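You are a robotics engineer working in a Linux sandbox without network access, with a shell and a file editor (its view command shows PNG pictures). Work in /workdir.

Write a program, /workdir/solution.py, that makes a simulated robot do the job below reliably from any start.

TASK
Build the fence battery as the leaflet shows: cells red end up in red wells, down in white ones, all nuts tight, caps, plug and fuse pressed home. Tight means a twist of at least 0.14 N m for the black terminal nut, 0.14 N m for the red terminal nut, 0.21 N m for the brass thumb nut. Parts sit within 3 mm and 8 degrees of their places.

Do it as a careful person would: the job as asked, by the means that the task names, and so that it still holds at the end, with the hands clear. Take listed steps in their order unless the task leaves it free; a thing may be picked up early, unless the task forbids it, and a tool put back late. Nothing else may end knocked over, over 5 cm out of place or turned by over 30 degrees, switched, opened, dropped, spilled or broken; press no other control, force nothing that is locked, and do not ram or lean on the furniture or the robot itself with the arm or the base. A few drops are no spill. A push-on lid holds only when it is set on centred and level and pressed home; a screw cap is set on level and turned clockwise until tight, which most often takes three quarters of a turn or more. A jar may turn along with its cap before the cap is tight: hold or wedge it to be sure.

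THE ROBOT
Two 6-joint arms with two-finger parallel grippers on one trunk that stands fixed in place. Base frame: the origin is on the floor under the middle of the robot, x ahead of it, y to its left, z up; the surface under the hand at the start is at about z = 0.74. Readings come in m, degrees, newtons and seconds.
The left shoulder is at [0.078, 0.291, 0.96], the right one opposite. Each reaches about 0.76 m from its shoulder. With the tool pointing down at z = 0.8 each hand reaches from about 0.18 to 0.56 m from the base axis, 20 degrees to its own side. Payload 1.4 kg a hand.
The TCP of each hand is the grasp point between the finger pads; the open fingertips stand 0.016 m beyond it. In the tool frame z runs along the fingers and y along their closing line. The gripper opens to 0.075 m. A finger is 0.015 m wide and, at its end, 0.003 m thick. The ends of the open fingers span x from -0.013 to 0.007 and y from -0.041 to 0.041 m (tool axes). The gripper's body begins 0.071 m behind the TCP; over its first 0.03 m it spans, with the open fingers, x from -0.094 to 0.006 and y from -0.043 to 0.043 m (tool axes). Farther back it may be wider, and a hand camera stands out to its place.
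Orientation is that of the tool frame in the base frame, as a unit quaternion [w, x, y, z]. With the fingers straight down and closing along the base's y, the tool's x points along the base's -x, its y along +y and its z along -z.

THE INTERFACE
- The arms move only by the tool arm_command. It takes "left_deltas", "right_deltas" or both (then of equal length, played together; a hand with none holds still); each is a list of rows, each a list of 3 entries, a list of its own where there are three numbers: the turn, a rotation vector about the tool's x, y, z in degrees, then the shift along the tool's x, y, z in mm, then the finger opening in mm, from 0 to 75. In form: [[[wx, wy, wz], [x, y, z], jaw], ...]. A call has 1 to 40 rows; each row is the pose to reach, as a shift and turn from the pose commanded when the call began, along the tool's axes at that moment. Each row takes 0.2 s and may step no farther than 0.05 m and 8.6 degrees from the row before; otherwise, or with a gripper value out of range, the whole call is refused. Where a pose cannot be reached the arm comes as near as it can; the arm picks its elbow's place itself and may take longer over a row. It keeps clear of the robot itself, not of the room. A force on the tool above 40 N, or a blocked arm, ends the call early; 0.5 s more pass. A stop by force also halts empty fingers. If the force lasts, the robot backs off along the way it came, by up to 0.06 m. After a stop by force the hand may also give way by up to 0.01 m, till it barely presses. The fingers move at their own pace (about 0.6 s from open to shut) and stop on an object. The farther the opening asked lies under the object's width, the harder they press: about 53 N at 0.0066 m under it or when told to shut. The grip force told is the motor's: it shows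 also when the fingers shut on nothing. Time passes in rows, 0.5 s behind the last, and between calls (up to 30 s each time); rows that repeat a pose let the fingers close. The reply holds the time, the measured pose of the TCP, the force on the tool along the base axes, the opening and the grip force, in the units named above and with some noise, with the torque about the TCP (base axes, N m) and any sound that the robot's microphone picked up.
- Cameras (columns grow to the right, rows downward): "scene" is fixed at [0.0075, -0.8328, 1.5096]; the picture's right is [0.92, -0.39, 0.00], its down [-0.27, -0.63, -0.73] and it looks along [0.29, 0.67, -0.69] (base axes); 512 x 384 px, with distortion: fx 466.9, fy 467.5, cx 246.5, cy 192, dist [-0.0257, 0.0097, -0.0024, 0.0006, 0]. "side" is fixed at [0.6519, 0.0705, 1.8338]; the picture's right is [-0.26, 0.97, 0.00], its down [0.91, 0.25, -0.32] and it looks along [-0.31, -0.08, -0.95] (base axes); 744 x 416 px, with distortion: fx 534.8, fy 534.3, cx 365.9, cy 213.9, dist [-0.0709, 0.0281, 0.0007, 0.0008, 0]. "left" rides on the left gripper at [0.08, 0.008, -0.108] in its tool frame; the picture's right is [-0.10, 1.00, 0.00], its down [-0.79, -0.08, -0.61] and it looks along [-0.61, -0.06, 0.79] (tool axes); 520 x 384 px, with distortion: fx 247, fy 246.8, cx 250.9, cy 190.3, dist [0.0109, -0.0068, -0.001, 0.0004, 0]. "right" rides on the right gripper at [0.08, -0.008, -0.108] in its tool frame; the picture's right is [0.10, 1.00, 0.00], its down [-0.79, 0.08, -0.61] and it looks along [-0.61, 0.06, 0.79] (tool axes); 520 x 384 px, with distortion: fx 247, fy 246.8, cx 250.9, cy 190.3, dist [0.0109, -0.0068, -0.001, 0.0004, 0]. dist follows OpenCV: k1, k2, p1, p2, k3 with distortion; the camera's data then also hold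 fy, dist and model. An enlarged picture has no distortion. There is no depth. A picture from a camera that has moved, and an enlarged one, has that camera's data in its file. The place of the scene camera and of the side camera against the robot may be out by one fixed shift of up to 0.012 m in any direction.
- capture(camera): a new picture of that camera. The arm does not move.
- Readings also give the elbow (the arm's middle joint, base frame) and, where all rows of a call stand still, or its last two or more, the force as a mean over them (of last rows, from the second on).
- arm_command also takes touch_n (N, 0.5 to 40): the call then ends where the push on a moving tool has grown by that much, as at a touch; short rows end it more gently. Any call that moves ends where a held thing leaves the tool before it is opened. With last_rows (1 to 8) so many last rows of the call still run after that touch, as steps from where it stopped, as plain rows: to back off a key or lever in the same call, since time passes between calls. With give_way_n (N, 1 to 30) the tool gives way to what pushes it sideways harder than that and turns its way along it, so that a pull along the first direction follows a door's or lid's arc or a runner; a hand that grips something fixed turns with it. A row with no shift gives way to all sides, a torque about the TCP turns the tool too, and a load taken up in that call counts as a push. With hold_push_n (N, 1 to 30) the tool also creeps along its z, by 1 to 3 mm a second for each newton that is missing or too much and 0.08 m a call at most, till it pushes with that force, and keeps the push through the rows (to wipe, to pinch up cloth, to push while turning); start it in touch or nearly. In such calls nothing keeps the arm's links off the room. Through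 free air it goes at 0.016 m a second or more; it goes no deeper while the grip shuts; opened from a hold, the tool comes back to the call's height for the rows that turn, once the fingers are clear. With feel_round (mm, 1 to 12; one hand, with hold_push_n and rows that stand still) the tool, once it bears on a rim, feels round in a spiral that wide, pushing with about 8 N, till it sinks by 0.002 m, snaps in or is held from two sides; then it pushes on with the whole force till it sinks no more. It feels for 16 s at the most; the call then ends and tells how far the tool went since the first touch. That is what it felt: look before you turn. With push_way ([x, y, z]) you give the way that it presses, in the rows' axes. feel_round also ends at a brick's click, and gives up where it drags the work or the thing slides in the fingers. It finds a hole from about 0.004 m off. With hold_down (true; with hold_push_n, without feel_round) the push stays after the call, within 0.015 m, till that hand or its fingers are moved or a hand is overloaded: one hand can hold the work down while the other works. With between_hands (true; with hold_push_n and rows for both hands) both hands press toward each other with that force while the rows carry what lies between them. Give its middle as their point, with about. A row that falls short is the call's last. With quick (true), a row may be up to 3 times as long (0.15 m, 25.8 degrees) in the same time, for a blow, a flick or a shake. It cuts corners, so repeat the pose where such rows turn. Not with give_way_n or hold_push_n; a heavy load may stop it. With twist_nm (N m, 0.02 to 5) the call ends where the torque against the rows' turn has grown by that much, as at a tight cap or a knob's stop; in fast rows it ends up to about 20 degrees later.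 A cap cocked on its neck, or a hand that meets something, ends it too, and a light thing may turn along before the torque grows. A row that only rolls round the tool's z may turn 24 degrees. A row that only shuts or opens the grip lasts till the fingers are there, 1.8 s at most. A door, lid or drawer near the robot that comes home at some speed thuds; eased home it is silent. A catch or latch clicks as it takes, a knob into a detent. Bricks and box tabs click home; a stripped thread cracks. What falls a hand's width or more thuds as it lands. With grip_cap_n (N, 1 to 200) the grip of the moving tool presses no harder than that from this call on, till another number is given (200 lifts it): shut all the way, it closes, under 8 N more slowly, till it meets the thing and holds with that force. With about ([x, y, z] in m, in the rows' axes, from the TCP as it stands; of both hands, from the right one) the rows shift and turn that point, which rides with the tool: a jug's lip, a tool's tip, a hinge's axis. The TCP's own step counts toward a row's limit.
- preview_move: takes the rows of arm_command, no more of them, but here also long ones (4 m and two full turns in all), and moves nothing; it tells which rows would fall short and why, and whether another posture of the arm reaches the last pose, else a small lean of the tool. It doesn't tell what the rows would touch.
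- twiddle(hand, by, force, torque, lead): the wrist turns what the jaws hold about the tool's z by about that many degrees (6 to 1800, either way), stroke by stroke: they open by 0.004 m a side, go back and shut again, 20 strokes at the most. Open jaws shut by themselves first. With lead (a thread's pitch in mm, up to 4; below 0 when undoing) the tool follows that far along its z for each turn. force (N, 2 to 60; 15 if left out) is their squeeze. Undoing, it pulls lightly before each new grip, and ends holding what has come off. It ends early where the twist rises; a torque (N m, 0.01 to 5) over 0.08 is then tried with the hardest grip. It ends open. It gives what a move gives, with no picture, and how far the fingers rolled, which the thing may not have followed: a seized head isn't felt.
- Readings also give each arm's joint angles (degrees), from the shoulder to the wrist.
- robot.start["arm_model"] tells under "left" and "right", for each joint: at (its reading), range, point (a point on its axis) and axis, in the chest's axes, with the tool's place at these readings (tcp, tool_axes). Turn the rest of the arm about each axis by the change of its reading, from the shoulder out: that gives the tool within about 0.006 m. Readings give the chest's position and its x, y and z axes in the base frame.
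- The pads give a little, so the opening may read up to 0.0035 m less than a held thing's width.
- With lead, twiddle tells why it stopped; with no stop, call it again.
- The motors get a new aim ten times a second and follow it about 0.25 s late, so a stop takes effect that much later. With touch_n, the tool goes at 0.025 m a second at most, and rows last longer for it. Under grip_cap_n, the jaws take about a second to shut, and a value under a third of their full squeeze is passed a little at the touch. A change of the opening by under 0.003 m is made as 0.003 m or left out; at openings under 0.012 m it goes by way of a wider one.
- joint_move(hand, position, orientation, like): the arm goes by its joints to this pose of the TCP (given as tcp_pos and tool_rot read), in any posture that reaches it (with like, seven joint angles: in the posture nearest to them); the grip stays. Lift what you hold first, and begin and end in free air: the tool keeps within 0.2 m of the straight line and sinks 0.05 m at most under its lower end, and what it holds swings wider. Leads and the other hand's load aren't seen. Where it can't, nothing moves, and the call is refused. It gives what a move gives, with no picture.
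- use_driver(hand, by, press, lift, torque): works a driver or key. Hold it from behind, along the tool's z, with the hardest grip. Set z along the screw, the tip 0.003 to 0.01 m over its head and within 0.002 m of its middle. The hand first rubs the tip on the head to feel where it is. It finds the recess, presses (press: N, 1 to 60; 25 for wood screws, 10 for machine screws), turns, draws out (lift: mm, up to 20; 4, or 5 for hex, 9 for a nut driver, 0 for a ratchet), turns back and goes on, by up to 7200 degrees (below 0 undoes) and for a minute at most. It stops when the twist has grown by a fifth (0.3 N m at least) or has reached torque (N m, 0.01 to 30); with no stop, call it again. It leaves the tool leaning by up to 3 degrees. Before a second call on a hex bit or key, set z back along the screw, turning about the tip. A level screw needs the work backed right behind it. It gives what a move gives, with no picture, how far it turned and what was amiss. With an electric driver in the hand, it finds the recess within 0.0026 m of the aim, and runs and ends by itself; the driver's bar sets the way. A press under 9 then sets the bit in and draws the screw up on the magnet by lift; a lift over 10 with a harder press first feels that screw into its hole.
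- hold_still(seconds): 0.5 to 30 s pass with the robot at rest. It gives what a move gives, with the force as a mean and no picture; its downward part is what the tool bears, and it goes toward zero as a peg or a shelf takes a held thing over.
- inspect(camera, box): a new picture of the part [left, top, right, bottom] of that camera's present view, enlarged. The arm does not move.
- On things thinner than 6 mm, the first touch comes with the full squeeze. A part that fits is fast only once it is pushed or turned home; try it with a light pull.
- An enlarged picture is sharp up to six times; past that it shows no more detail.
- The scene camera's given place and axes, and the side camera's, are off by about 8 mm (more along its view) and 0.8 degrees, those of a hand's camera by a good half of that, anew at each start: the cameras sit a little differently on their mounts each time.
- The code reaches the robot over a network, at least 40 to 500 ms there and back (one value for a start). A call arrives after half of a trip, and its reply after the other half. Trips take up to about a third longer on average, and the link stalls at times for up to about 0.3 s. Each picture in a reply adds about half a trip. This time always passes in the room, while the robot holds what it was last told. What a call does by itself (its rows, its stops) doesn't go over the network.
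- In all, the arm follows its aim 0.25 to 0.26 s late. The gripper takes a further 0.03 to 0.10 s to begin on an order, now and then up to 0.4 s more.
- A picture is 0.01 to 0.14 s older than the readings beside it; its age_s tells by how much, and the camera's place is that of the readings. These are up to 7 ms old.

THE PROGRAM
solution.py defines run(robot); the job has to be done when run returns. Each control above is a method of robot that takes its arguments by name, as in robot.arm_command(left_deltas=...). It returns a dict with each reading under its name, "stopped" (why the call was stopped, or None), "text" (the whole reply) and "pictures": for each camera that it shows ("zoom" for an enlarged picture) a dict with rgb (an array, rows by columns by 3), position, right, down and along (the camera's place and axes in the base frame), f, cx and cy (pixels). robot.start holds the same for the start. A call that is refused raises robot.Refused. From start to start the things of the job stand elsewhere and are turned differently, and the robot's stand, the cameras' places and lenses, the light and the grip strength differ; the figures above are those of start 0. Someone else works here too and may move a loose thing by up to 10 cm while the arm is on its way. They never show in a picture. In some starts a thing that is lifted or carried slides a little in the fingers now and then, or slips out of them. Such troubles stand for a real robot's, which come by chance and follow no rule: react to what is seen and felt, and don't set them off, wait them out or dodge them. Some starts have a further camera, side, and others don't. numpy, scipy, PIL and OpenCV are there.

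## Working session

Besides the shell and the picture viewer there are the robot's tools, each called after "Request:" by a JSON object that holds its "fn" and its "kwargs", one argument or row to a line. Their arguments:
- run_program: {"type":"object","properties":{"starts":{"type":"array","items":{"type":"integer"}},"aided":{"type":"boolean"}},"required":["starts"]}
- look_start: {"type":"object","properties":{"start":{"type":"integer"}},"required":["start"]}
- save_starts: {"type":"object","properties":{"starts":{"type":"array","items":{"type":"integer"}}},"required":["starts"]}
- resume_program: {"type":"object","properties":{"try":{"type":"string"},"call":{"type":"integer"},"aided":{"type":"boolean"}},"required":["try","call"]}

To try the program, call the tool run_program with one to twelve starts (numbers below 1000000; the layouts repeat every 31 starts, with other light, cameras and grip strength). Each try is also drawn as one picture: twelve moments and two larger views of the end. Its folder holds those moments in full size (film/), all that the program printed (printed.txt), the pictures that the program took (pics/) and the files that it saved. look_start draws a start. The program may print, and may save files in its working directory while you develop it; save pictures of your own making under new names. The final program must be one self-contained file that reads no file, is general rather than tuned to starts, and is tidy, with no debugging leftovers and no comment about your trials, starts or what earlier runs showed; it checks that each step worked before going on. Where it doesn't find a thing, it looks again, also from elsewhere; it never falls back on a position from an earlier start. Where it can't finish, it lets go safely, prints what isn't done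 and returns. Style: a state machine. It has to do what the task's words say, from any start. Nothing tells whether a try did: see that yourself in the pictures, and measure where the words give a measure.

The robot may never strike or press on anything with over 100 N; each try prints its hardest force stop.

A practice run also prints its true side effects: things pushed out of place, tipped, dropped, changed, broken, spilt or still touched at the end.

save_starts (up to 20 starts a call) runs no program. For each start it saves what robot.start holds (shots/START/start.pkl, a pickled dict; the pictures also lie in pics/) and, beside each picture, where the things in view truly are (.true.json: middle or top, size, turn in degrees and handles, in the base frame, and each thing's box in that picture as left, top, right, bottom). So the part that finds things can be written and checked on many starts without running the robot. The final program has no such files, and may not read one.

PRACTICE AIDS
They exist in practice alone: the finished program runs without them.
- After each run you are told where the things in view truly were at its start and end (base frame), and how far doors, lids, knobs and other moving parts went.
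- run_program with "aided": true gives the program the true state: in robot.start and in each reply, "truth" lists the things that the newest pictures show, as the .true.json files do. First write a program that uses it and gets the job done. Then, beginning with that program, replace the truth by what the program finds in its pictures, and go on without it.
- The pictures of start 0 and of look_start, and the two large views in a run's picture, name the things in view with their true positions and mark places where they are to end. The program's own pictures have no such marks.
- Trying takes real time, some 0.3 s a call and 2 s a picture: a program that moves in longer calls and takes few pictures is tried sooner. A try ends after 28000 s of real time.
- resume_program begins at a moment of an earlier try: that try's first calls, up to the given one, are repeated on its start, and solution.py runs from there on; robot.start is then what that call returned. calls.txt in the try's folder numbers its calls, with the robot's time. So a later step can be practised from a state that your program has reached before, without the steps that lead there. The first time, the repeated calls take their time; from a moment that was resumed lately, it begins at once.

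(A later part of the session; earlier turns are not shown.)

View /workdir/v/a.png

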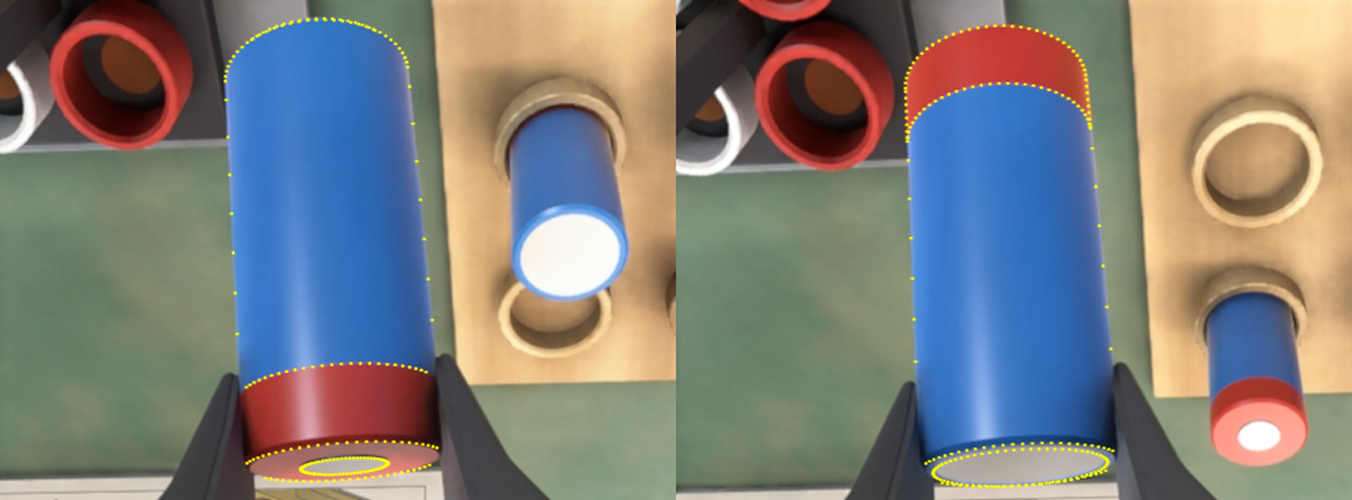

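```bash
cd /workdir && ls . src dev runs && wc -l src/*.py dev/*.py && cat src/a_geom.py src/b_models.py
```

```text
.:
__pycache__
bak
build.py
core.py
dev
pics
runs
sheet.py
sheet2.py
shots
showtruth.py
solution.py
src
start0
v

dev:
__pycache__
ba.pkl
ba.py
ed.py
err.py
f1.py
hfit.py
k1.py
k2.py
kin.py
lab.py
m1.py
m2.py
m3.py
m4.py
m5.py
m6.py
m7.py
meas.py
mont.py
o1.py
o2.py
p1.py
prof.py
reach.py
rec.py
show.py
t_find.py
vis.py
x.py

runs:
003_start0
004_start0
005_start0
006_start0
007_start0
008_start0
009_start0
009_start3
010_start9
011_start9
012_start9
013_start0
013_start13
013_start21
014_start14
015_start0
015_start1
015_start2
015_start3
016_start0
016_start14
017_start0
017_start3
018_start0
018_start3
019_start3
020_start3
021_start3
022_start3
023_start3
024_start3
024_start5
024_start8
025_start3
025_start8

src:
a_geom.py
b_models.py
c_vision.py
d_arm.py
e_find.py
g_bench.py
h_plan.py
i_work.py
j_job.py
   281 src/a_geom.py
   133 src/b_models.py
   181 src/c_vision.py
   326 src/d_arm.py
    83 src/e_find.py
   243 src/g_bench.py
   148 src/h_plan.py
   144 src/i_work.py
   107 src/j_job.py
    45 dev/ba.py
     5 dev/ed.py
    40 dev/err.py
    11 dev/f1.py
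    42 dev/hfit.py
     9 dev/k1.py
     7 dev/k2.py
    33 dev/kin.py
    34 dev/lab.py
    23 dev/m1.py
    10 dev/m2.py
    17 dev/m3.py
    21 dev/m4.py
    10 dev/m5.py
     6 dev/m6.py
    22 dev/m7.py
    78 dev/meas.py
    15 dev/mont.py
    11 dev/o1.py
    13 dev/o2.py
    30 dev/p1.py
    61 dev/prof.py
    22 dev/reach.py
   107 dev/rec.py
    18 dev/show.py
    10 dev/t_find.py
   135 dev/vis.py
    24 dev/x.py
  2505 total
from copy import copy

import cv2
import numpy as np
from numpy.linalg import inv, norm
from scipy.spatial import ConvexHull
from scipy.spatial.transform import Rotation

MM = 1e-3
DEG = np.pi / 180
UP = np.array([0., 0., 1.])
CROSS = np.array([np.cross(np.eye(3), axis).ravel() for axis in np.eye(3)])
DOWNWARD = np.diag([-1., 1., -1.])
TABLE_Z = 0.740
TRAY_Z = 0.749


class Trouble(Exception):
    """A step did not work."""


# ---------------------------------------------------------------- rigid motions

def skew(v):
    v = np.asarray(v, float)
    return (v @ CROSS).reshape(v.shape + (3,))


def turn(v):
    """Rotation matrices of rotation vectors."""
    k = skew(v)
    angle = np.sqrt((k * k).sum((-1, -2), keepdims=True) / 2) + 1e-12
    return np.eye(3) + np.sin(angle) / angle * k + (1 - np.cos(angle)) / angle ** 2 * k @ k


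def about(axis, angle):
    """Rotation matrices about x, y or z (0, 1 or 2)."""
    return turn(np.multiply.outer(angle, np.eye(3)[axis]))


def rotvec(rot):
    return Rotation.from_matrix(rot).as_rotvec()


def frame(pos=(0, 0, 0), rot=np.eye(3)):
    m = np.zeros(np.broadcast_shapes(np.shape(pos)[:-1], rot.shape[:-2]) + (4, 4))
    m[..., :3, :3], m[..., :3, 3], m[..., 3, 3] = rot, pos, 1
    return m


def level(pos, yaw=0.):
    return frame(pos, about(2, yaw))


def apply(m, points):
    """Points given in the frame m, or in each of several frames, in outer coordinates."""
    return np.asarray(points) @ m[..., :3, :3].swapaxes(-1, -2) + (m[:3, 3] if m.ndim == 2 else m[..., None, :3, 3])


def screw(x):
    return frame(x[:3], turn(x[3:]))


def gap(a, b):
    """Shift and turn from frame a to frame b, along the outer axes."""
    return np.concatenate([b[..., :3, 3] - a[..., :3, 3], rotvec(b[..., :3, :3] @ a[..., :3, :3].swapaxes(-1, -2))], -1)


def moved(m, x):
    """Frame m shifted (and, with six numbers, turned about its origin) along the outer axes."""
    x = np.asarray(x, float)
    return frame(m[..., :3, 3] + x[..., :3], turn(x[..., 3:]) @ m[..., :3, :3] if x.shape[-1] > 3 else m[..., :3, :3])


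def raised(m, height):
    return moved(m, np.multiply.outer(height, UP))


def yaw_of(m):
    return np.arctan2(m[..., 1, 0], m[..., 0, 0])


def lean_of(m):
    return np.arccos(np.clip(m[2, 2], -1, 1))


def wrap(angle, period=2 * np.pi):
    return (angle + period / 2) % period - period / 2


def unit(v):
    return v / (norm(v, axis=-1, keepdims=True) + 1e-12)


def pointing(yaw, tilt):
    """Tool axes: fingers down, tilted ahead along the heading yaw, closing line level."""
    return about(2, yaw) @ about(1, -tilt) @ DOWNWARD


# ---------------------------------------------------------------- solids and ray casting

COLOURS = dict(
    yellow=(225, 195, 50), red=(200, 50, 45), white=(215, 210, 205), black=(55, 52, 52),
    steel=(160, 155, 155), blue=(55, 105, 180), brass=(190, 135, 35), copper=(190, 105, 50),
    green=(40, 170, 75), orange=(240, 125, 35), wood=(235, 180, 120), table=(115, 135, 100),
    glass=(165, 180, 185), finger=(45, 45, 47))
LOOKS = dict(
    blue=lambda r, g, b: (b > 1.25 * r) & (b > 1.05 * g),
    red=lambda r, g, b: (r > 1.4 * g) & (g < 1.25 * b + 12),
    orange=lambda r, g, b: (r > 1.35 * g) & (g > 1.25 * b),
    green=lambda r, g, b: (g > 1.6 * r) & (g > 1.15 * b),
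    black=lambda r, g, b: (g < 125) & (np.maximum(r, g) - b < .45 * g + 14) & (b < 1.2 * r + 10),
    white=lambda r, g, b: (b > .78 * r) & (r > .94 * g) & (g > 110),
    brass=lambda r, g, b: ((b < .6 * g) & (r > g) & (r < 2.1 * g)) | (g > 235),
    copper=lambda r, g, b: ((r > 1.25 * g) & (g > 1.1 * b)) | (r > 245),
    steel=lambda r, g, b: (r < 1.35 * b + 10) & (b < 1.2 * r + 5),
    table=lambda r, g, b: (g > .93 * r) & (g > 1.05 * b))


class Prism:
    """An upright cylinder (size: radius), cone (top: upper radius) or box (size: two half widths), in mm.

    edges names the outlines that show in pictures: top, bottom, sides, hole."""

    def __init__(self, size, z0, z1, colour, at=(0, 0), hole=0, edges='ts', top=None):
        self.size, self.hole, self.at = (np.array(v, float) * MM for v in (size, hole, at))
        self.round = self.size.ndim == 0
        self.z0, self.z1, self.colour, self.edges = z0 * MM, z1 * MM, colour, edges
        self.top = self.size if top is None else np.array(top * MM)
        self.taper = 0. if top is None else (top - size) / (z1 - z0)

    @staticmethod
    def _between(start, way, low, high):
        way = np.where(np.abs(way) < 1e-9, 1e-9, way)
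        a, b = (low - start) / way, (high - start) / way
        return np.minimum(a, b), np.maximum(a, b)

    def _walls(self, eye, rays, size, taper=0.):
        q = eye[:2] - self.at
        if size.ndim:
            a, b = self._between(q, rays[:, :2], -size, size)
            return a.max(1), b.min(1)
        radius, growth = size + taper * (eye[2] - self.z0), taper * rays[:, 2]
        a, b = (rays[:, :2] ** 2).sum(1) - growth ** 2 + 1e-12, rays[:, :2] @ q - radius * growth
        disc = b * b - a * (q @ q - radius ** 2)
        root = np.sqrt(np.maximum(disc, 0))
        enter = np.where((a < 0) & (growth < 0), -np.inf, (-b - root) / a)
        return np.where(disc > 0, enter, np.inf), np.where((a < 0) & (growth > 0), np.inf, (root - b) / a)

    def hit(self, eye, rays):
        """Where the rays enter and leave, and how bright the face is that they meet."""
        a, b = self._walls(eye, rays, self.size, self.taper)
        za, zb = self._between(eye[2], rays[:, 2], self.z0, self.z1)
        enter, shade = np.maximum(a, za), np.where(za > a, 1., .75)
        if self.hole.any():
            h0, h1 = self._walls(eye, rays, self.hole)
            inside = (h0 <= enter) & (enter < h1)
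            enter, shade = np.where(inside, h1, enter), np.where(inside, .45, shade)
        return enter, np.minimum(b, zb), shade

    def _loop(self, size, z, step):
        if not size.ndim:
            a = np.linspace(0, 2 * np.pi, max(12, int(2 * np.pi * size / step)), endpoint=False)
            ring = self.at + size * np.c_[np.cos(a), np.sin(a)]
            return [(np.c_[ring, np.full(len(a), z)], np.c_[-np.sin(a), np.cos(a), 0 * a])]
        c = self.at + size * np.array([[1, 1], [-1, 1], [-1, -1], [1, -1], [1, 1]])
        return [segment([*p, z], [*q, z], step) for p, q in zip(c, c[1:])]

    def outline(self, eye, step):
        parts = []
        for key, size, z in (('t', self.top, self.z1), ('b', self.size, self.z0), ('h', self.hole, self.z1)):
            if key in self.edges:
                parts += self._loop(size, z, step)
        if 's' in self.edges:
            q, radius, ways = eye[:2] - self.at, self.size + self.taper * (eye[2] - self.z0), []
            if not self.round:
                ways = np.array([[1, 1], [-1, 1], [-1, -1], [1, -1]])
            elif norm(q) > 1.1 * abs(radius):
                a = np.arctan2(q[1], q[0]) + np.array([1, -1]) * np.arccos(radius / norm(q))
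                ways = np.c_[np.cos(a), np.sin(a)]
            parts += [segment([*self.at + self.size * w, self.z0], [*self.at + self.top * w, self.z1], step) for w in ways]
        return parts

    def corners(self):
        a = np.arange(16) * np.pi / 8
        ways = np.c_[np.cos(a), np.sin(a)] if self.round else np.array([[1, 1], [-1, 1], [-1, -1], [1, -1]])
        return np.vstack([np.c_[self.at + size * ways, np.full(len(ways), z)] for size, z in ((self.size, self.z0), (self.top, self.z1))])


class Hull:
    """The convex solid round some corners (mm), with the lines of it that show in pictures."""

    def __init__(self, corners, colour, lines=()):
        self.points = np.array(corners) * MM
        self.planes = np.unique(ConvexHull(self.points).equations.round(7), axis=0)
        self.colour, self.lines = colour, np.array(lines, float) * MM

    def hit(self, eye, rays):
        slope = rays @ self.planes[:, :3].T
        slope = np.where(np.abs(slope) < 1e-9, 1e-9, slope)
        t = -(self.planes[:, :3] @ eye + self.planes[:, 3]) / slope
        return np.where(slope < 0, t, -np.inf).max(1), np.where(slope > 0, t, np.inf).min(1), np.ones(len(rays))

    def outline(self, eye, step):
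        return [segment(a, b, step) for a, b in self.lines]

    def corners(self):
        return self.points


def segment(a, b, step):
    a, b = np.array(a), np.array(b)
    n = max(1, int(norm(b - a) / step))
    return a + np.outer((np.arange(n) + .5) / n, b - a), np.tile(unit(b - a), (n, 1))


class Shape:
    """Solids that make up one rigid thing."""

    def __init__(self, *solids):
        self.solids = solids
        self.pieces = [solid.corners() for solid in solids]
        self.corners = np.vstack(self.pieces)
        self.middle = (self.corners.min(0) + self.corners.max(0)) / 2
        self.radius = norm(self.corners - self.middle, axis=1).max()

    def around(self, pose, margin):
        """Points round the thing at this pose, with a margin to all sides."""
        return (apply(pose, self.corners)[:, None] + circle(margin, 4)).reshape(-1, 3)


def cast(scene, eye, rays):
    """Distance, plain colour and name of the colour of what the rays meet first in a list of (pose, shape)."""
    depth, colour, paint = np.full(len(rays), np.inf), np.full((len(rays), 3), 110.), np.full(len(rays), '', object)
    for pose, shape in scene:
        start, ways = apply(inv(pose), eye), rays @ pose[:3, :3]
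        ahead = shape.middle - start
        near = np.flatnonzero((ways @ ahead) ** 2 > ahead @ ahead - shape.radius ** 2)
        for solid in shape.solids if len(near) else ():
            enter, leave, shade = solid.hit(start, ways[near])
            first = (enter < leave) & (enter > 0) & (enter < depth[near])
            depth[near[first]], paint[near[first]] = enter[first], solid.colour
            colour[near[first]] = np.outer(shade[first], COLOURS[solid.colour])
    return depth, colour, paint


def heights(scene, points):
    """The height of a scene at the spots of these points."""
    eye = points.mean(0) + 30 * UP
    rays = unit(points - eye)
    return eye[2] + cast(scene, eye, rays)[0] * rays[:, 2]


def circle(radius, count):
    angles = np.arange(count) * 2 * np.pi / count
    return radius * np.c_[np.cos(angles), np.sin(angles), 0 * angles]


class Relief:
    """The height of a scene at each spot, with the things made wider by each of several margins."""

    MARGINS = np.array([0, 1.5, 3, 5, 8, 12]) * MM
    CORNER, CELLS = np.array([-.1, -.8]), (1600, 1000)

    def __init__(self, scene):
        self.maps = np.zeros((len(self.MARGINS),) + self.CELLS, np.int16)
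        pieces = [apply(pose, piece) for pose, shape in scene for piece in shape.pieces]
        for piece in sorted((p for p in pieces if p[:, 2].max() > TABLE_Z + MM), key=lambda p: p[:, 2].max()):
            outline = cv2.convexHull(np.int32((piece[:, :2] - self.CORNER) / MM * 16))
            top = round((piece[:, 2].max() - TABLE_Z) / MM)
            for heights, margin in zip(self.maps, self.MARGINS):
                cv2.fillConvexPoly(heights, outline, top, shift=4)
                if margin:
                    cv2.polylines(heights, [outline], True, top, int(2 * margin / MM), shift=4)

    def room(self, points):
        """For each set of points the widest margin that they all keep; below zero if one lies inside a thing."""
        cell = np.clip(np.rint((points[..., :2] - self.CORNER) / MM).astype(int), 0, np.array(self.CELLS[::-1]) - 1)
        kept = (self.maps[:, cell[..., 1], cell[..., 0]] < (points[..., 2] - TABLE_Z) / MM).all(-1).sum(0)
        return np.r_[-MM, self.MARGINS][kept]


# ---------------------------------------------------------------- the things (mm)

WELLS = [((x, y), colour) for x in (50, 2) for y, colour in ((76, 'red'), (28, 'white'), (-28, 'red'), (-76, 'white'))]
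POSTS = [(26, 52), (26, -52)]
TERMINALS = dict(black=(-62, 98.2), red=(-62, -98.2))
SOCKET, FUSE_SLOT = (-62, -34.1), (-62, 34.1)

HOLDER = Shape(
    Prism((85, 135), 0, 5, 'steel', edges='t'), Prism((52, 105), 5, 13.2, 'black', (26, 0), edges='t'),
    Prism((21.9, 124.5), 5, 48.2, 'yellow', (-62, 0)), Prism(12.5, 48, 62.2, 'steel', SOCKET, hole=8.1, edges='th'),
    Prism((5.9, 15.4), 48.8, 63, 'black', FUSE_SLOT, edges='tsb'),
    *(Prism(20.9, 13.2, 34, colour, at, hole=16.1, edges='tsh') for at, colour in WELLS),
    *(Prism((5.9, 5.9), 13.2, 91, 'black', at) for at in POSTS), *(Prism(4, 91, 130.3, 'steel', at) for at in POSTS),
    *(solid for colour, at in TERMINALS.items() for solid in (
        Prism(15.9, 48, 51.1, colour, at, edges='t'), Prism(9, 51, 54, 'brass', at, edges='t'),
        Prism(2.9, 54, 67.5, 'brass', at, edges=''))))
TABLE = (np.eye(4), Shape(Prism((3000, 3000), 700, TABLE_Z / MM, 'table', edges='')))
STAND = Shape(Prism((105, 400), 700, 925, 'black', (20, 0), edges=''))
BOARD = [[(x + z * .42, y, z) for x in (0, 3) for y in (212, -212) for z in (low, low + 50)] for low in range(0, 300, 50)]
LEAFLET = Shape(Hull(BOARD[0], 'white', [(BOARD[0][0], BOARD[0][2]), BOARD[0][:2], BOARD[0][2:4]]),
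                *(Hull(slab, 'white') for slab in BOARD[1:]), Prism((100, 212), 0, 300, 'white', (226, 0), edges=''))
WOOD = (np.eye(4), Shape(Prism((3000, 3000), 700, TRAY_Z / MM, 'wood', edges='')))


def tray(half_width, *fittings):
    return Shape(Prism((166, half_width), 0, 9, 'wood', edges='tb'), *fittings)


ROW = (93, 31, -31, -93)
LEFT_TRAY = tray(136.5, *(Prism(21.3, 9, 22.5, 'wood', (x, y), hole=17.5, edges='tsh') for x in (55.5, 120.2) for y in ROW),
                 Prism(12.9, 9, 22.3, 'wood', (-30, -93), hole=8.7, edges='tsh'), Prism((6, 16), 9, 22.3, 'wood', (-30, -31), edges=''),
                 *(Prism(2.2, 9, 14, 'wood', (-30, y), edges='') for y in ROW[:2]))
RIGHT_TRAY = tray(135, *(Prism((41, 3.5), 9, 17, 'wood', (115, y), edges='') for y in (75, -75)),
                  *(Prism(4, 9, 18, 'wood', (19.5, y), edges='') for y in (60, -60)),
                  *(Prism(3, 9, 15, 'wood', (-62, y), edges='') for y in ROW))


class Kind:
    """A kind of part, standing as it is fitted, with its foot at the origin.

    widths: its width between the fingers, for a round grip one number, else one for each quarter turn of the hand.
    holds: the heights above its foot to which the fingertips may come down, the best first.
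    sides: how many ways round it fits; 0 for any.
    lies: if it can fall over, how far from its foot it is then gripped, and the height of its axis."""

    def __init__(self, name, shape, widths, holds, sides=0, weight=0., lies=None):
        self.name, self.shape, self.widths, self.holds = name, shape, widths, np.array(holds) * MM
        self.sides, self.weight, self.height = sides, weight, shape.corners[:, 2].max()
        self.skin = np.vstack([shape.corners] + [p for solid in shape.solids for p, _ in solid.outline(UP, 6 * MM)])
        turns = np.arange(0, 360 / sides, 10) * DEG if sides else [0.]
        self.standing = [level([0, 0, 0], yaw) for yaw in turns]
        self.waist, self.fallen = None, []
        if lies:
            self.waist, axis = np.array(lies) * MM
            self.fallen = [level([0, 0, axis], yaw) @ frame([-self.height / 2, 0, 0], about(1, np.pi / 2))
                           for yaw in np.arange(0, 360, 15) * DEG]


def cell(name, low, high, split, disc):
    return Kind(name, Shape(Prism(16, 1, split, low, edges='sb'), Prism(16, split, 68.6, high, edges='tsb'),
                            Prism(16, 68.6, 69.6, high, edges='t', top=15), Prism(disc, 0, 70, 'steel', edges='t')),
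                32, (50, 55, 59), weight=1.4, lies=(45, 16))


def terminal_nut(colour):
    return Kind(colour + ' terminal nut', Shape(Prism(13.4, 0, 16, colour, edges='sb'), Prism(13.4, 16, 20, colour, top=12.5),
                                                Prism(9, 20, 21, colour, edges='', top=3)), 27, (3.5, 7.5), lies=(9, 13.4))


SHEET = [(x * a, y * b, z) for a, b in ((37.1, 28), (34.5, 34.5), (28, 37.1)) for x in (1, -1) for y in (1, -1) for z in (0, 2)]
SHEET_EDGES = [[(x * 37.1, y, 2) if flip else (y, x * 37.1, 2) for y in (-25, 25)] for x in (1, -1) for flip in (0, 1)]

CELL_UP = cell('cell, red end up', 'blue', 'red', 59, 6.5)
CELL_DOWN = cell('cell, red end down', 'red', 'blue', 11, 13.6)
PLATE = Kind('link plate', Shape(Hull(SHEET, 'copper', SHEET_EDGES), Prism(13.05, 2, 16, 'black', hole=(6.25, 6.25), edges='tsbh')),
             26, (4.5, 7.5), 4)
THUMB_NUT = Kind('brass thumb nut', Shape(Prism(13.9, 0, 13.8, 'brass', hole=4.6, edges='tsbh')), 28, (3, 6.5), lies=(7, 14))
GUARD = Kind('guard', Shape(Prism((44, 100), 0, 4, 'glass', edges='t'), Prism((26, 7.3), 4, 24, 'black', edges='tsb'),
                            *(Prism(4.9, 0, 4.1, 'wood', (0, y), edges='t') for y in (52, -52))), (14.6, 52), (8,), 2)
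CAP = Kind('white cap', Shape(Prism(9, 0, 14.5, 'white', edges='tsb'), Prism(9, 14.5, 18, 'white', top=7)), 18, (5.5,), lies=(9, 9))
BLACK_NUT, RED_NUT = terminal_nut('black'), terminal_nut('red')
FUSE = Kind('fuse', Shape(Prism((4.1, 14), 11, 31, 'orange', edges='tsb'), Prism((1, 9), 0, 11, 'steel', edges='')), (28, 8.2), (17,), 2, lies=(22, 4.1))
PLUG = Kind('plug', Shape(Prism(7.65, .5, 12.5, 'brass', edges='sb'), Prism(11.75, 12.5, 23.6, 'black', edges='tsb'),
                          Prism(11, 23.6, 29, 'green', edges='sb', top=9.5), Prism(9.5, 29, 33, 'green', top=7)),
            23.5, (15.5,), lies=(18, 11.75))


class Part:
    """One loose part: where it is known to be, or how it sits in a hand."""

    def __init__(self, kind, pose=None):
        self.kind, self.pose, self.in_hand, self.fitted, self.last_seen = kind, pose, None, False, None


def fingers(opening, rim=0.):
    """The two fingers as their camera sees them, in the tool's frame; rim makes them that much thicker."""
    solids = []
    for side in (1, -1):
        def section(near, far, z_near, z_far, inner, outer, far_inner, far_outer):
            return [(x, side * (opening / 2 + y), z) for x, z, ys in
                    ((near + rim, z_near, (inner - rim, outer + rim)), (far - rim, z_far, (far_inner - rim, far_outer + rim))) for y in ys]
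        tip = section(7, -5, 13 + 2 * rim, 13 + 2 * rim, -.4, 2.8, -.4, 2.8)
        knee = section(7, -28.3, -13, -13, .8, 7.5, .8, 7.5)
        root = section(7, -49, -58, -36, 3.3, 26.2, 1.8, 7.5)
        solids += [Hull(tip + knee, 'finger', [(tip[1], knee[1]), (tip[2], knee[2]), (tip[0], tip[1])]),
                   Hull(knee + root, 'finger', [(knee[1], root[1]), (knee[2], root[2])])]
    return solids


def gripper_shadow(opening):
    """A shape that covers all that the gripper hides from its camera."""
    roots = [Prism((52, 26), -200, -52, 'finger', (-42, side * (opening / 2 + 24)), edges='') for side in (1, -1)]
    return Shape(*fingers(opening, 1.2), *roots, Prism((55, 50), -200, -62, 'finger', (-45, 0), edges=''))


def hand_points(opening):
    """Points on the skin of the gripper, its motor and its camera, in the tool's frame."""
    points = []
    for z in (16, 12, 7, 2, -4, -10, -16, -23, -30, -37, -44, -51, -57, -64):
        far = np.interp(-z, [-16, 36, 48, 57], [-5, -51, -70, -94])
        thick = np.interp(-z, [-16, 13, 57], [3, 7.5, 26])
        for x in np.linspace(far, 7, int((7 - far) / 7) + 2):
            outer = min(thick, 3 + .75 * (x - far) + max(0, -z - 30) * .6)
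            across = np.linspace(0, outer, int(outer / 7) + 2) if x in (far, 7) else (0, outer)
            points += [(x, side * (opening / 2 + y), z) for y in across for side in (1, -1)]
    points += [(x, y, -63 if abs(y) < opening / 2 else -68) for x in np.linspace(-94, 8, 15) for y in np.linspace(-44, 44, 13)]
    points += [(x, y, -90) for x in (-94, 8) for y in np.linspace(-44, 44, 13)]
    points += [(x, y, z) for x, z in ((68, -112), (80, -100), (92, -100), (106, -112), (106, -128)) for y in np.linspace(-23, 23, 7)]
    points += [(x, y, -116) for x in np.arange(-10, 70, 7) for y in (-10, 0, 10)]
    points += [(-44 + r * np.cos(a), r * np.sin(a), z) for r, z in ((32, -130), (42, -170), (55, -210)) for a in np.arange(20) * np.pi / 10]
    return np.array(points) * MM
```

```bash
cd /workdir && cat src/c_vision.py
```

```text
# ---------------------------------------------------------------- pictures

CHROMA = 2.5


def tones(rgb):
    """Colours on a scale on which hue counts for more than light and shade do."""
    logs = np.log(rgb + 35)
    return (CHROMA * logs - (CHROMA - 1) * logs.mean(-1, keepdims=True)) / 2


class View:
    """A picture without distortion and the pose of the camera that took it."""

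    def __init__(self, picture):
        self.rgb, self.f = picture['rgb'], picture['f']
        self.centre = np.array([picture['cx'], picture['cy']])
        if 'dist' in picture:
            lens = np.array([[self.f, 0, picture['cx']], [0, picture['fy'], picture['cy']], [0, 0, 1]])
            plain = np.array([[self.f, 0, picture['cx']], [0, self.f, picture['cy']], [0, 0, 1]])
            self.rgb = cv2.undistort(self.rgb, lens, np.array(picture['dist'], float), None, plain)
        axes = np.c_[picture['right'], picture['down'], picture['along']]
        self.read = frame(picture['position'], Rotation.from_matrix(axes).as_matrix())
        self.pose = self.read
        self.smooth = cv2.GaussianBlur(self.rgb.astype(np.float32), (0, 0), .8)
        self.tones, self.riders = tones(self.smooth), []

    def pixels(self, points):
        q = apply(inv(self.pose), points)
        return self.centre + self.f * q[..., :2] / np.maximum(q[..., 2:], MM)

    def rays(self, uv):
        uv = np.reshape(uv, (-1, 2))
        return unit(np.c_[(uv - self.centre) / self.f, np.ones(len(uv))] @ self.pose[:3, :3].T)

    def ground(self, uv, z):
        """The points at height z that these pixels show."""
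        rays, eye = self.rays(uv), self.pose[:3, 3]
        return eye + rays * ((z - eye[2]) / np.minimum(rays[:, 2:], -.05))

    @staticmethod
    def sample(image, uv):
        uv = uv.astype(np.float32)
        return cv2.remap(image, uv[..., 0], uv[..., 1], cv2.INTER_LINEAR, borderMode=cv2.BORDER_REPLICATE)

    def inside(self, uv, rim=3):
        return (uv > rim).all(-1) & (uv < np.array(self.rgb.shape[1::-1]) - 1 - rim).all(-1)

    def carried(self):
        """The shapes that ride with the camera: the fingers and what they hold."""
        return [(self.pose @ pose, shape) for pose, shape in self.riders]


class Edges:
    """Points on the outline of a thing that a view should show, with the colour step across each."""

    def __init__(self, view, pose, shape, others, step):
        eye = view.pose[:3, 3]
        parts = [(*part, np.full(len(part[0]), k)) for k, solid in enumerate(shape.solids)
                 for part in solid.outline(apply(inv(pose), eye), step)]
        points, along, owner = (np.concatenate(x) for x in zip(*parts))
        world = apply(pose, points)
        uv = view.pixels(world)
        keep = view.inside(uv) & ((world - eye) @ view.pose[:3, 2] > .02)
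        points, along, owner, world, uv = (x[keep] for x in (points, along, owner, world, uv))
        normal = unit(view.pixels(apply(pose, points + along * 1e-4)) - uv)[:, ::-1] * [-1, 1]
        probes = np.vstack([uv + normal * side for side in (.3, -.3, 2.5, -2.5)])
        depth, colour, _ = cast([(pose, shape)] + others + view.carried(), eye, view.rays(probes))
        depth, colour = depth.reshape(4, -1), colour.reshape(4, -1, 3)
        far, change = norm(world - eye, axis=1), tones(colour[0]) - tones(colour[1])
        keep = ((depth[:2].max(0) > far - 1.5 * MM) & (depth[:2].min(0) > far - 4 * MM)
                & (norm(change, axis=1) > .15) & (np.abs(colour[:2] - colour[2:]).sum((0, 2)) < 1))
        self.view, self.pose = view, pose
        self.points, self.owner, self.uv, self.normal, self.change = (
            x[keep] for x in (points, owner, uv, normal, unit(change)))

    def __len__(self):
        return len(self.points)

    def _along(self, uv):
        """The picture's colour at these pixels, measured along each point's expected step."""
        return np.einsum('pkc,pc->pk', self.view.sample(self.view.tones, uv), self.change)

    def peaks(self, reach):
        """Offsets across the outline at which the picture has such a step, and how clear each is."""
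        offsets = np.arange(-reach - 2, reach + 2.1, .5)
        line = self._along(self.uv[:, None] + self.normal[:, None] * offsets[:, None])
        step = np.maximum(line[:, 4:] - line[:, :-4], 0)
        a, m, b = step[:, :-2], step[:, 1:-1], step[:, 2:]
        peak = (m > a) & (m >= b) & (m > .025)
        place = offsets[3:-3] + peak * .25 * (a - b) / np.minimum(a + b - 2 * m, -1e-6)
        return place, peak * np.minimum(m / .15, 1) * np.minimum(m / (m.max(1, keepdims=True) + 1e-6) + .3, 1)

    def slopes(self):
        """Pixels across the outline for each unit of shift and turn of the thing."""
        return np.stack([((self.view.pixels(apply(self.pose @ screw(x), self.points)) - self.uv) * self.normal).sum(1)
                         for x in np.eye(6) * 1e-5], 1) / 1e-5

    def scores(self, poses, across):
        """How well the outline fits, from 0 to the number of its points, with the thing at each of these poses."""
        total = []
        for some in np.array_split(poses, len(poses) // 4000 + 1):
            uv = self.view.pixels(apply(some, self.points)).swapaxes(0, 1)
            side = self.normal[:, None] * max(across, 1.5)
            step = self._along(uv + side) - self._along(uv - side)
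            total.append((np.clip(step / .2, -.4, 1) * self.view.inside(uv)).sum(0))
        return np.concatenate(total)


class Faces:
    """Points on the faces of a thing that a view should show, with their colours."""

    def __init__(self, view, pose, shape, others):
        eye, uv = view.pose[:3, 3], view.pixels(apply(pose, shape.corners))
        grid = np.stack(np.meshgrid(*np.linspace(uv.min(0), uv.max(0), 15)[1:-1].T), -1).reshape(-1, 2)
        rays = view.rays(grid)
        depth, _, paint = cast([(pose, shape)], eye, rays)
        solid = np.isin(paint, list(LOOKS))
        keep = solid & view.inside(grid) & (depth < cast(others + view.carried(), eye, rays)[0] + MM)
        self.view, self.shown = view, keep.sum() / max(1, solid.sum())
        self.points, self.paint = apply(inv(pose), eye + rays[keep] * depth[keep, None]), paint[keep]

    def likeness(self, poses, most=200):
        """The share of the points that have their colour, with the thing at each of these poses."""
        product, total = np.ones(len(poses)), 0.
        for name in set(self.paint):
            points = self.points[self.paint == name]
            uv = self.view.pixels(apply(poses, points[::len(points) // most + 1]))
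            share = LOOKS[name](*np.moveaxis(self.view.sample(self.view.smooth, uv), -1, 0)).mean(-1)
            product, total = product * (.03 + .97 * share) ** len(points) ** .5, total + len(points) ** .5
        return product ** (1 / total) if total else 0 * product


def search(views, guess, shape, others, reach, stride, step=2 * MM, axes=np.eye(3)):
    """The pose on a grid round a guess at which a thing's outline fits best, and how well (0 to 1).

    reach gives the extent of the grid along three axes and as a turn about the last of them."""
    edges = [e for e in (Edges(v, guess, shape, others, step) for v in views) if len(e)]
    count = sum(map(len, edges))
    if count < 8:
        return guess, 0.
    strides = [stride] * 3 + [stride / shape.radius * 1.3]
    grid = np.stack(np.meshgrid(*(np.arange(-int(r / s), int(r / s) + 1) * s for r, s in zip(reach, strides))), -1).reshape(-1, 4)
    poses = moved(guess, np.c_[grid[:, :3] @ axes.T, np.outer(grid[:, 3], axes[:, 2])])
    score = sum(e.scores(poses, .7 * stride * e.view.f / norm(guess[:3, 3] - e.view.pose[:3, 3])) for e in edges) / count
    best = (score - .03 * ((grid / (np.array(reach) + 1e-9)) ** 2).sum(1)).argmax()
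    return poses[best], score[best]


class Fit:
    """The pose near a guess at which a thing's outline meets the edges in one or more views.

    spread holds the expected error of the guess along and about the thing's own axes."""

    FLAW, INDEPENDENT = .25 * MM, 60

    def __init__(self, views, guess, shape, others, spread, reaches=(10, 5, 3), step=3 * MM):
        self.pose, self.score, self.info, self.count = guess, 0., np.zeros((6, 6)), 0
        prior, drift = np.diag(1 / np.asarray(spread, float) ** 2), np.zeros(6)
        for reach in reaches:
            self.edges = [e for e in (Edges(v, self.pose, shape, others, step) for v in views) if len(e)]
            self.count = sum(map(len, self.edges))
            if self.count < 8:
                self.score = 0.
                return
            place, weight = (np.concatenate(x) for x in zip(*(e.peaks(reach) for e in self.edges)))
            slopes, x = np.concatenate([e.slopes() for e in self.edges]), np.zeros(6)
            flaw = (self.FLAW * norm(slopes[:, :3], axis=1)) ** 2
            share = 1 / (1 + self.count / self.INDEPENDENT)
            for blur in np.geomspace(reach * .6, max(.6, reach * .15), 8):
                w = weight * np.exp(-.5 * ((place - (slopes @ x)[:, None]) / blur) ** 2)
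                total = w.sum(1)
                self.found = total / (total + .15)
                weighted = slopes.T * self.found * share / (.3 * blur ** 2 + .1 + flaw)
                self.info = weighted @ slopes
                x = np.linalg.solve(self.info + prior, weighted @ ((w * place).sum(1) / (total + 1e-9)) - prior @ drift)
            self.pose = self.pose @ screw(x)
            drift = gap(np.eye(4), inv(guess) @ self.pose)
            self.score = float(self.found.mean())
```

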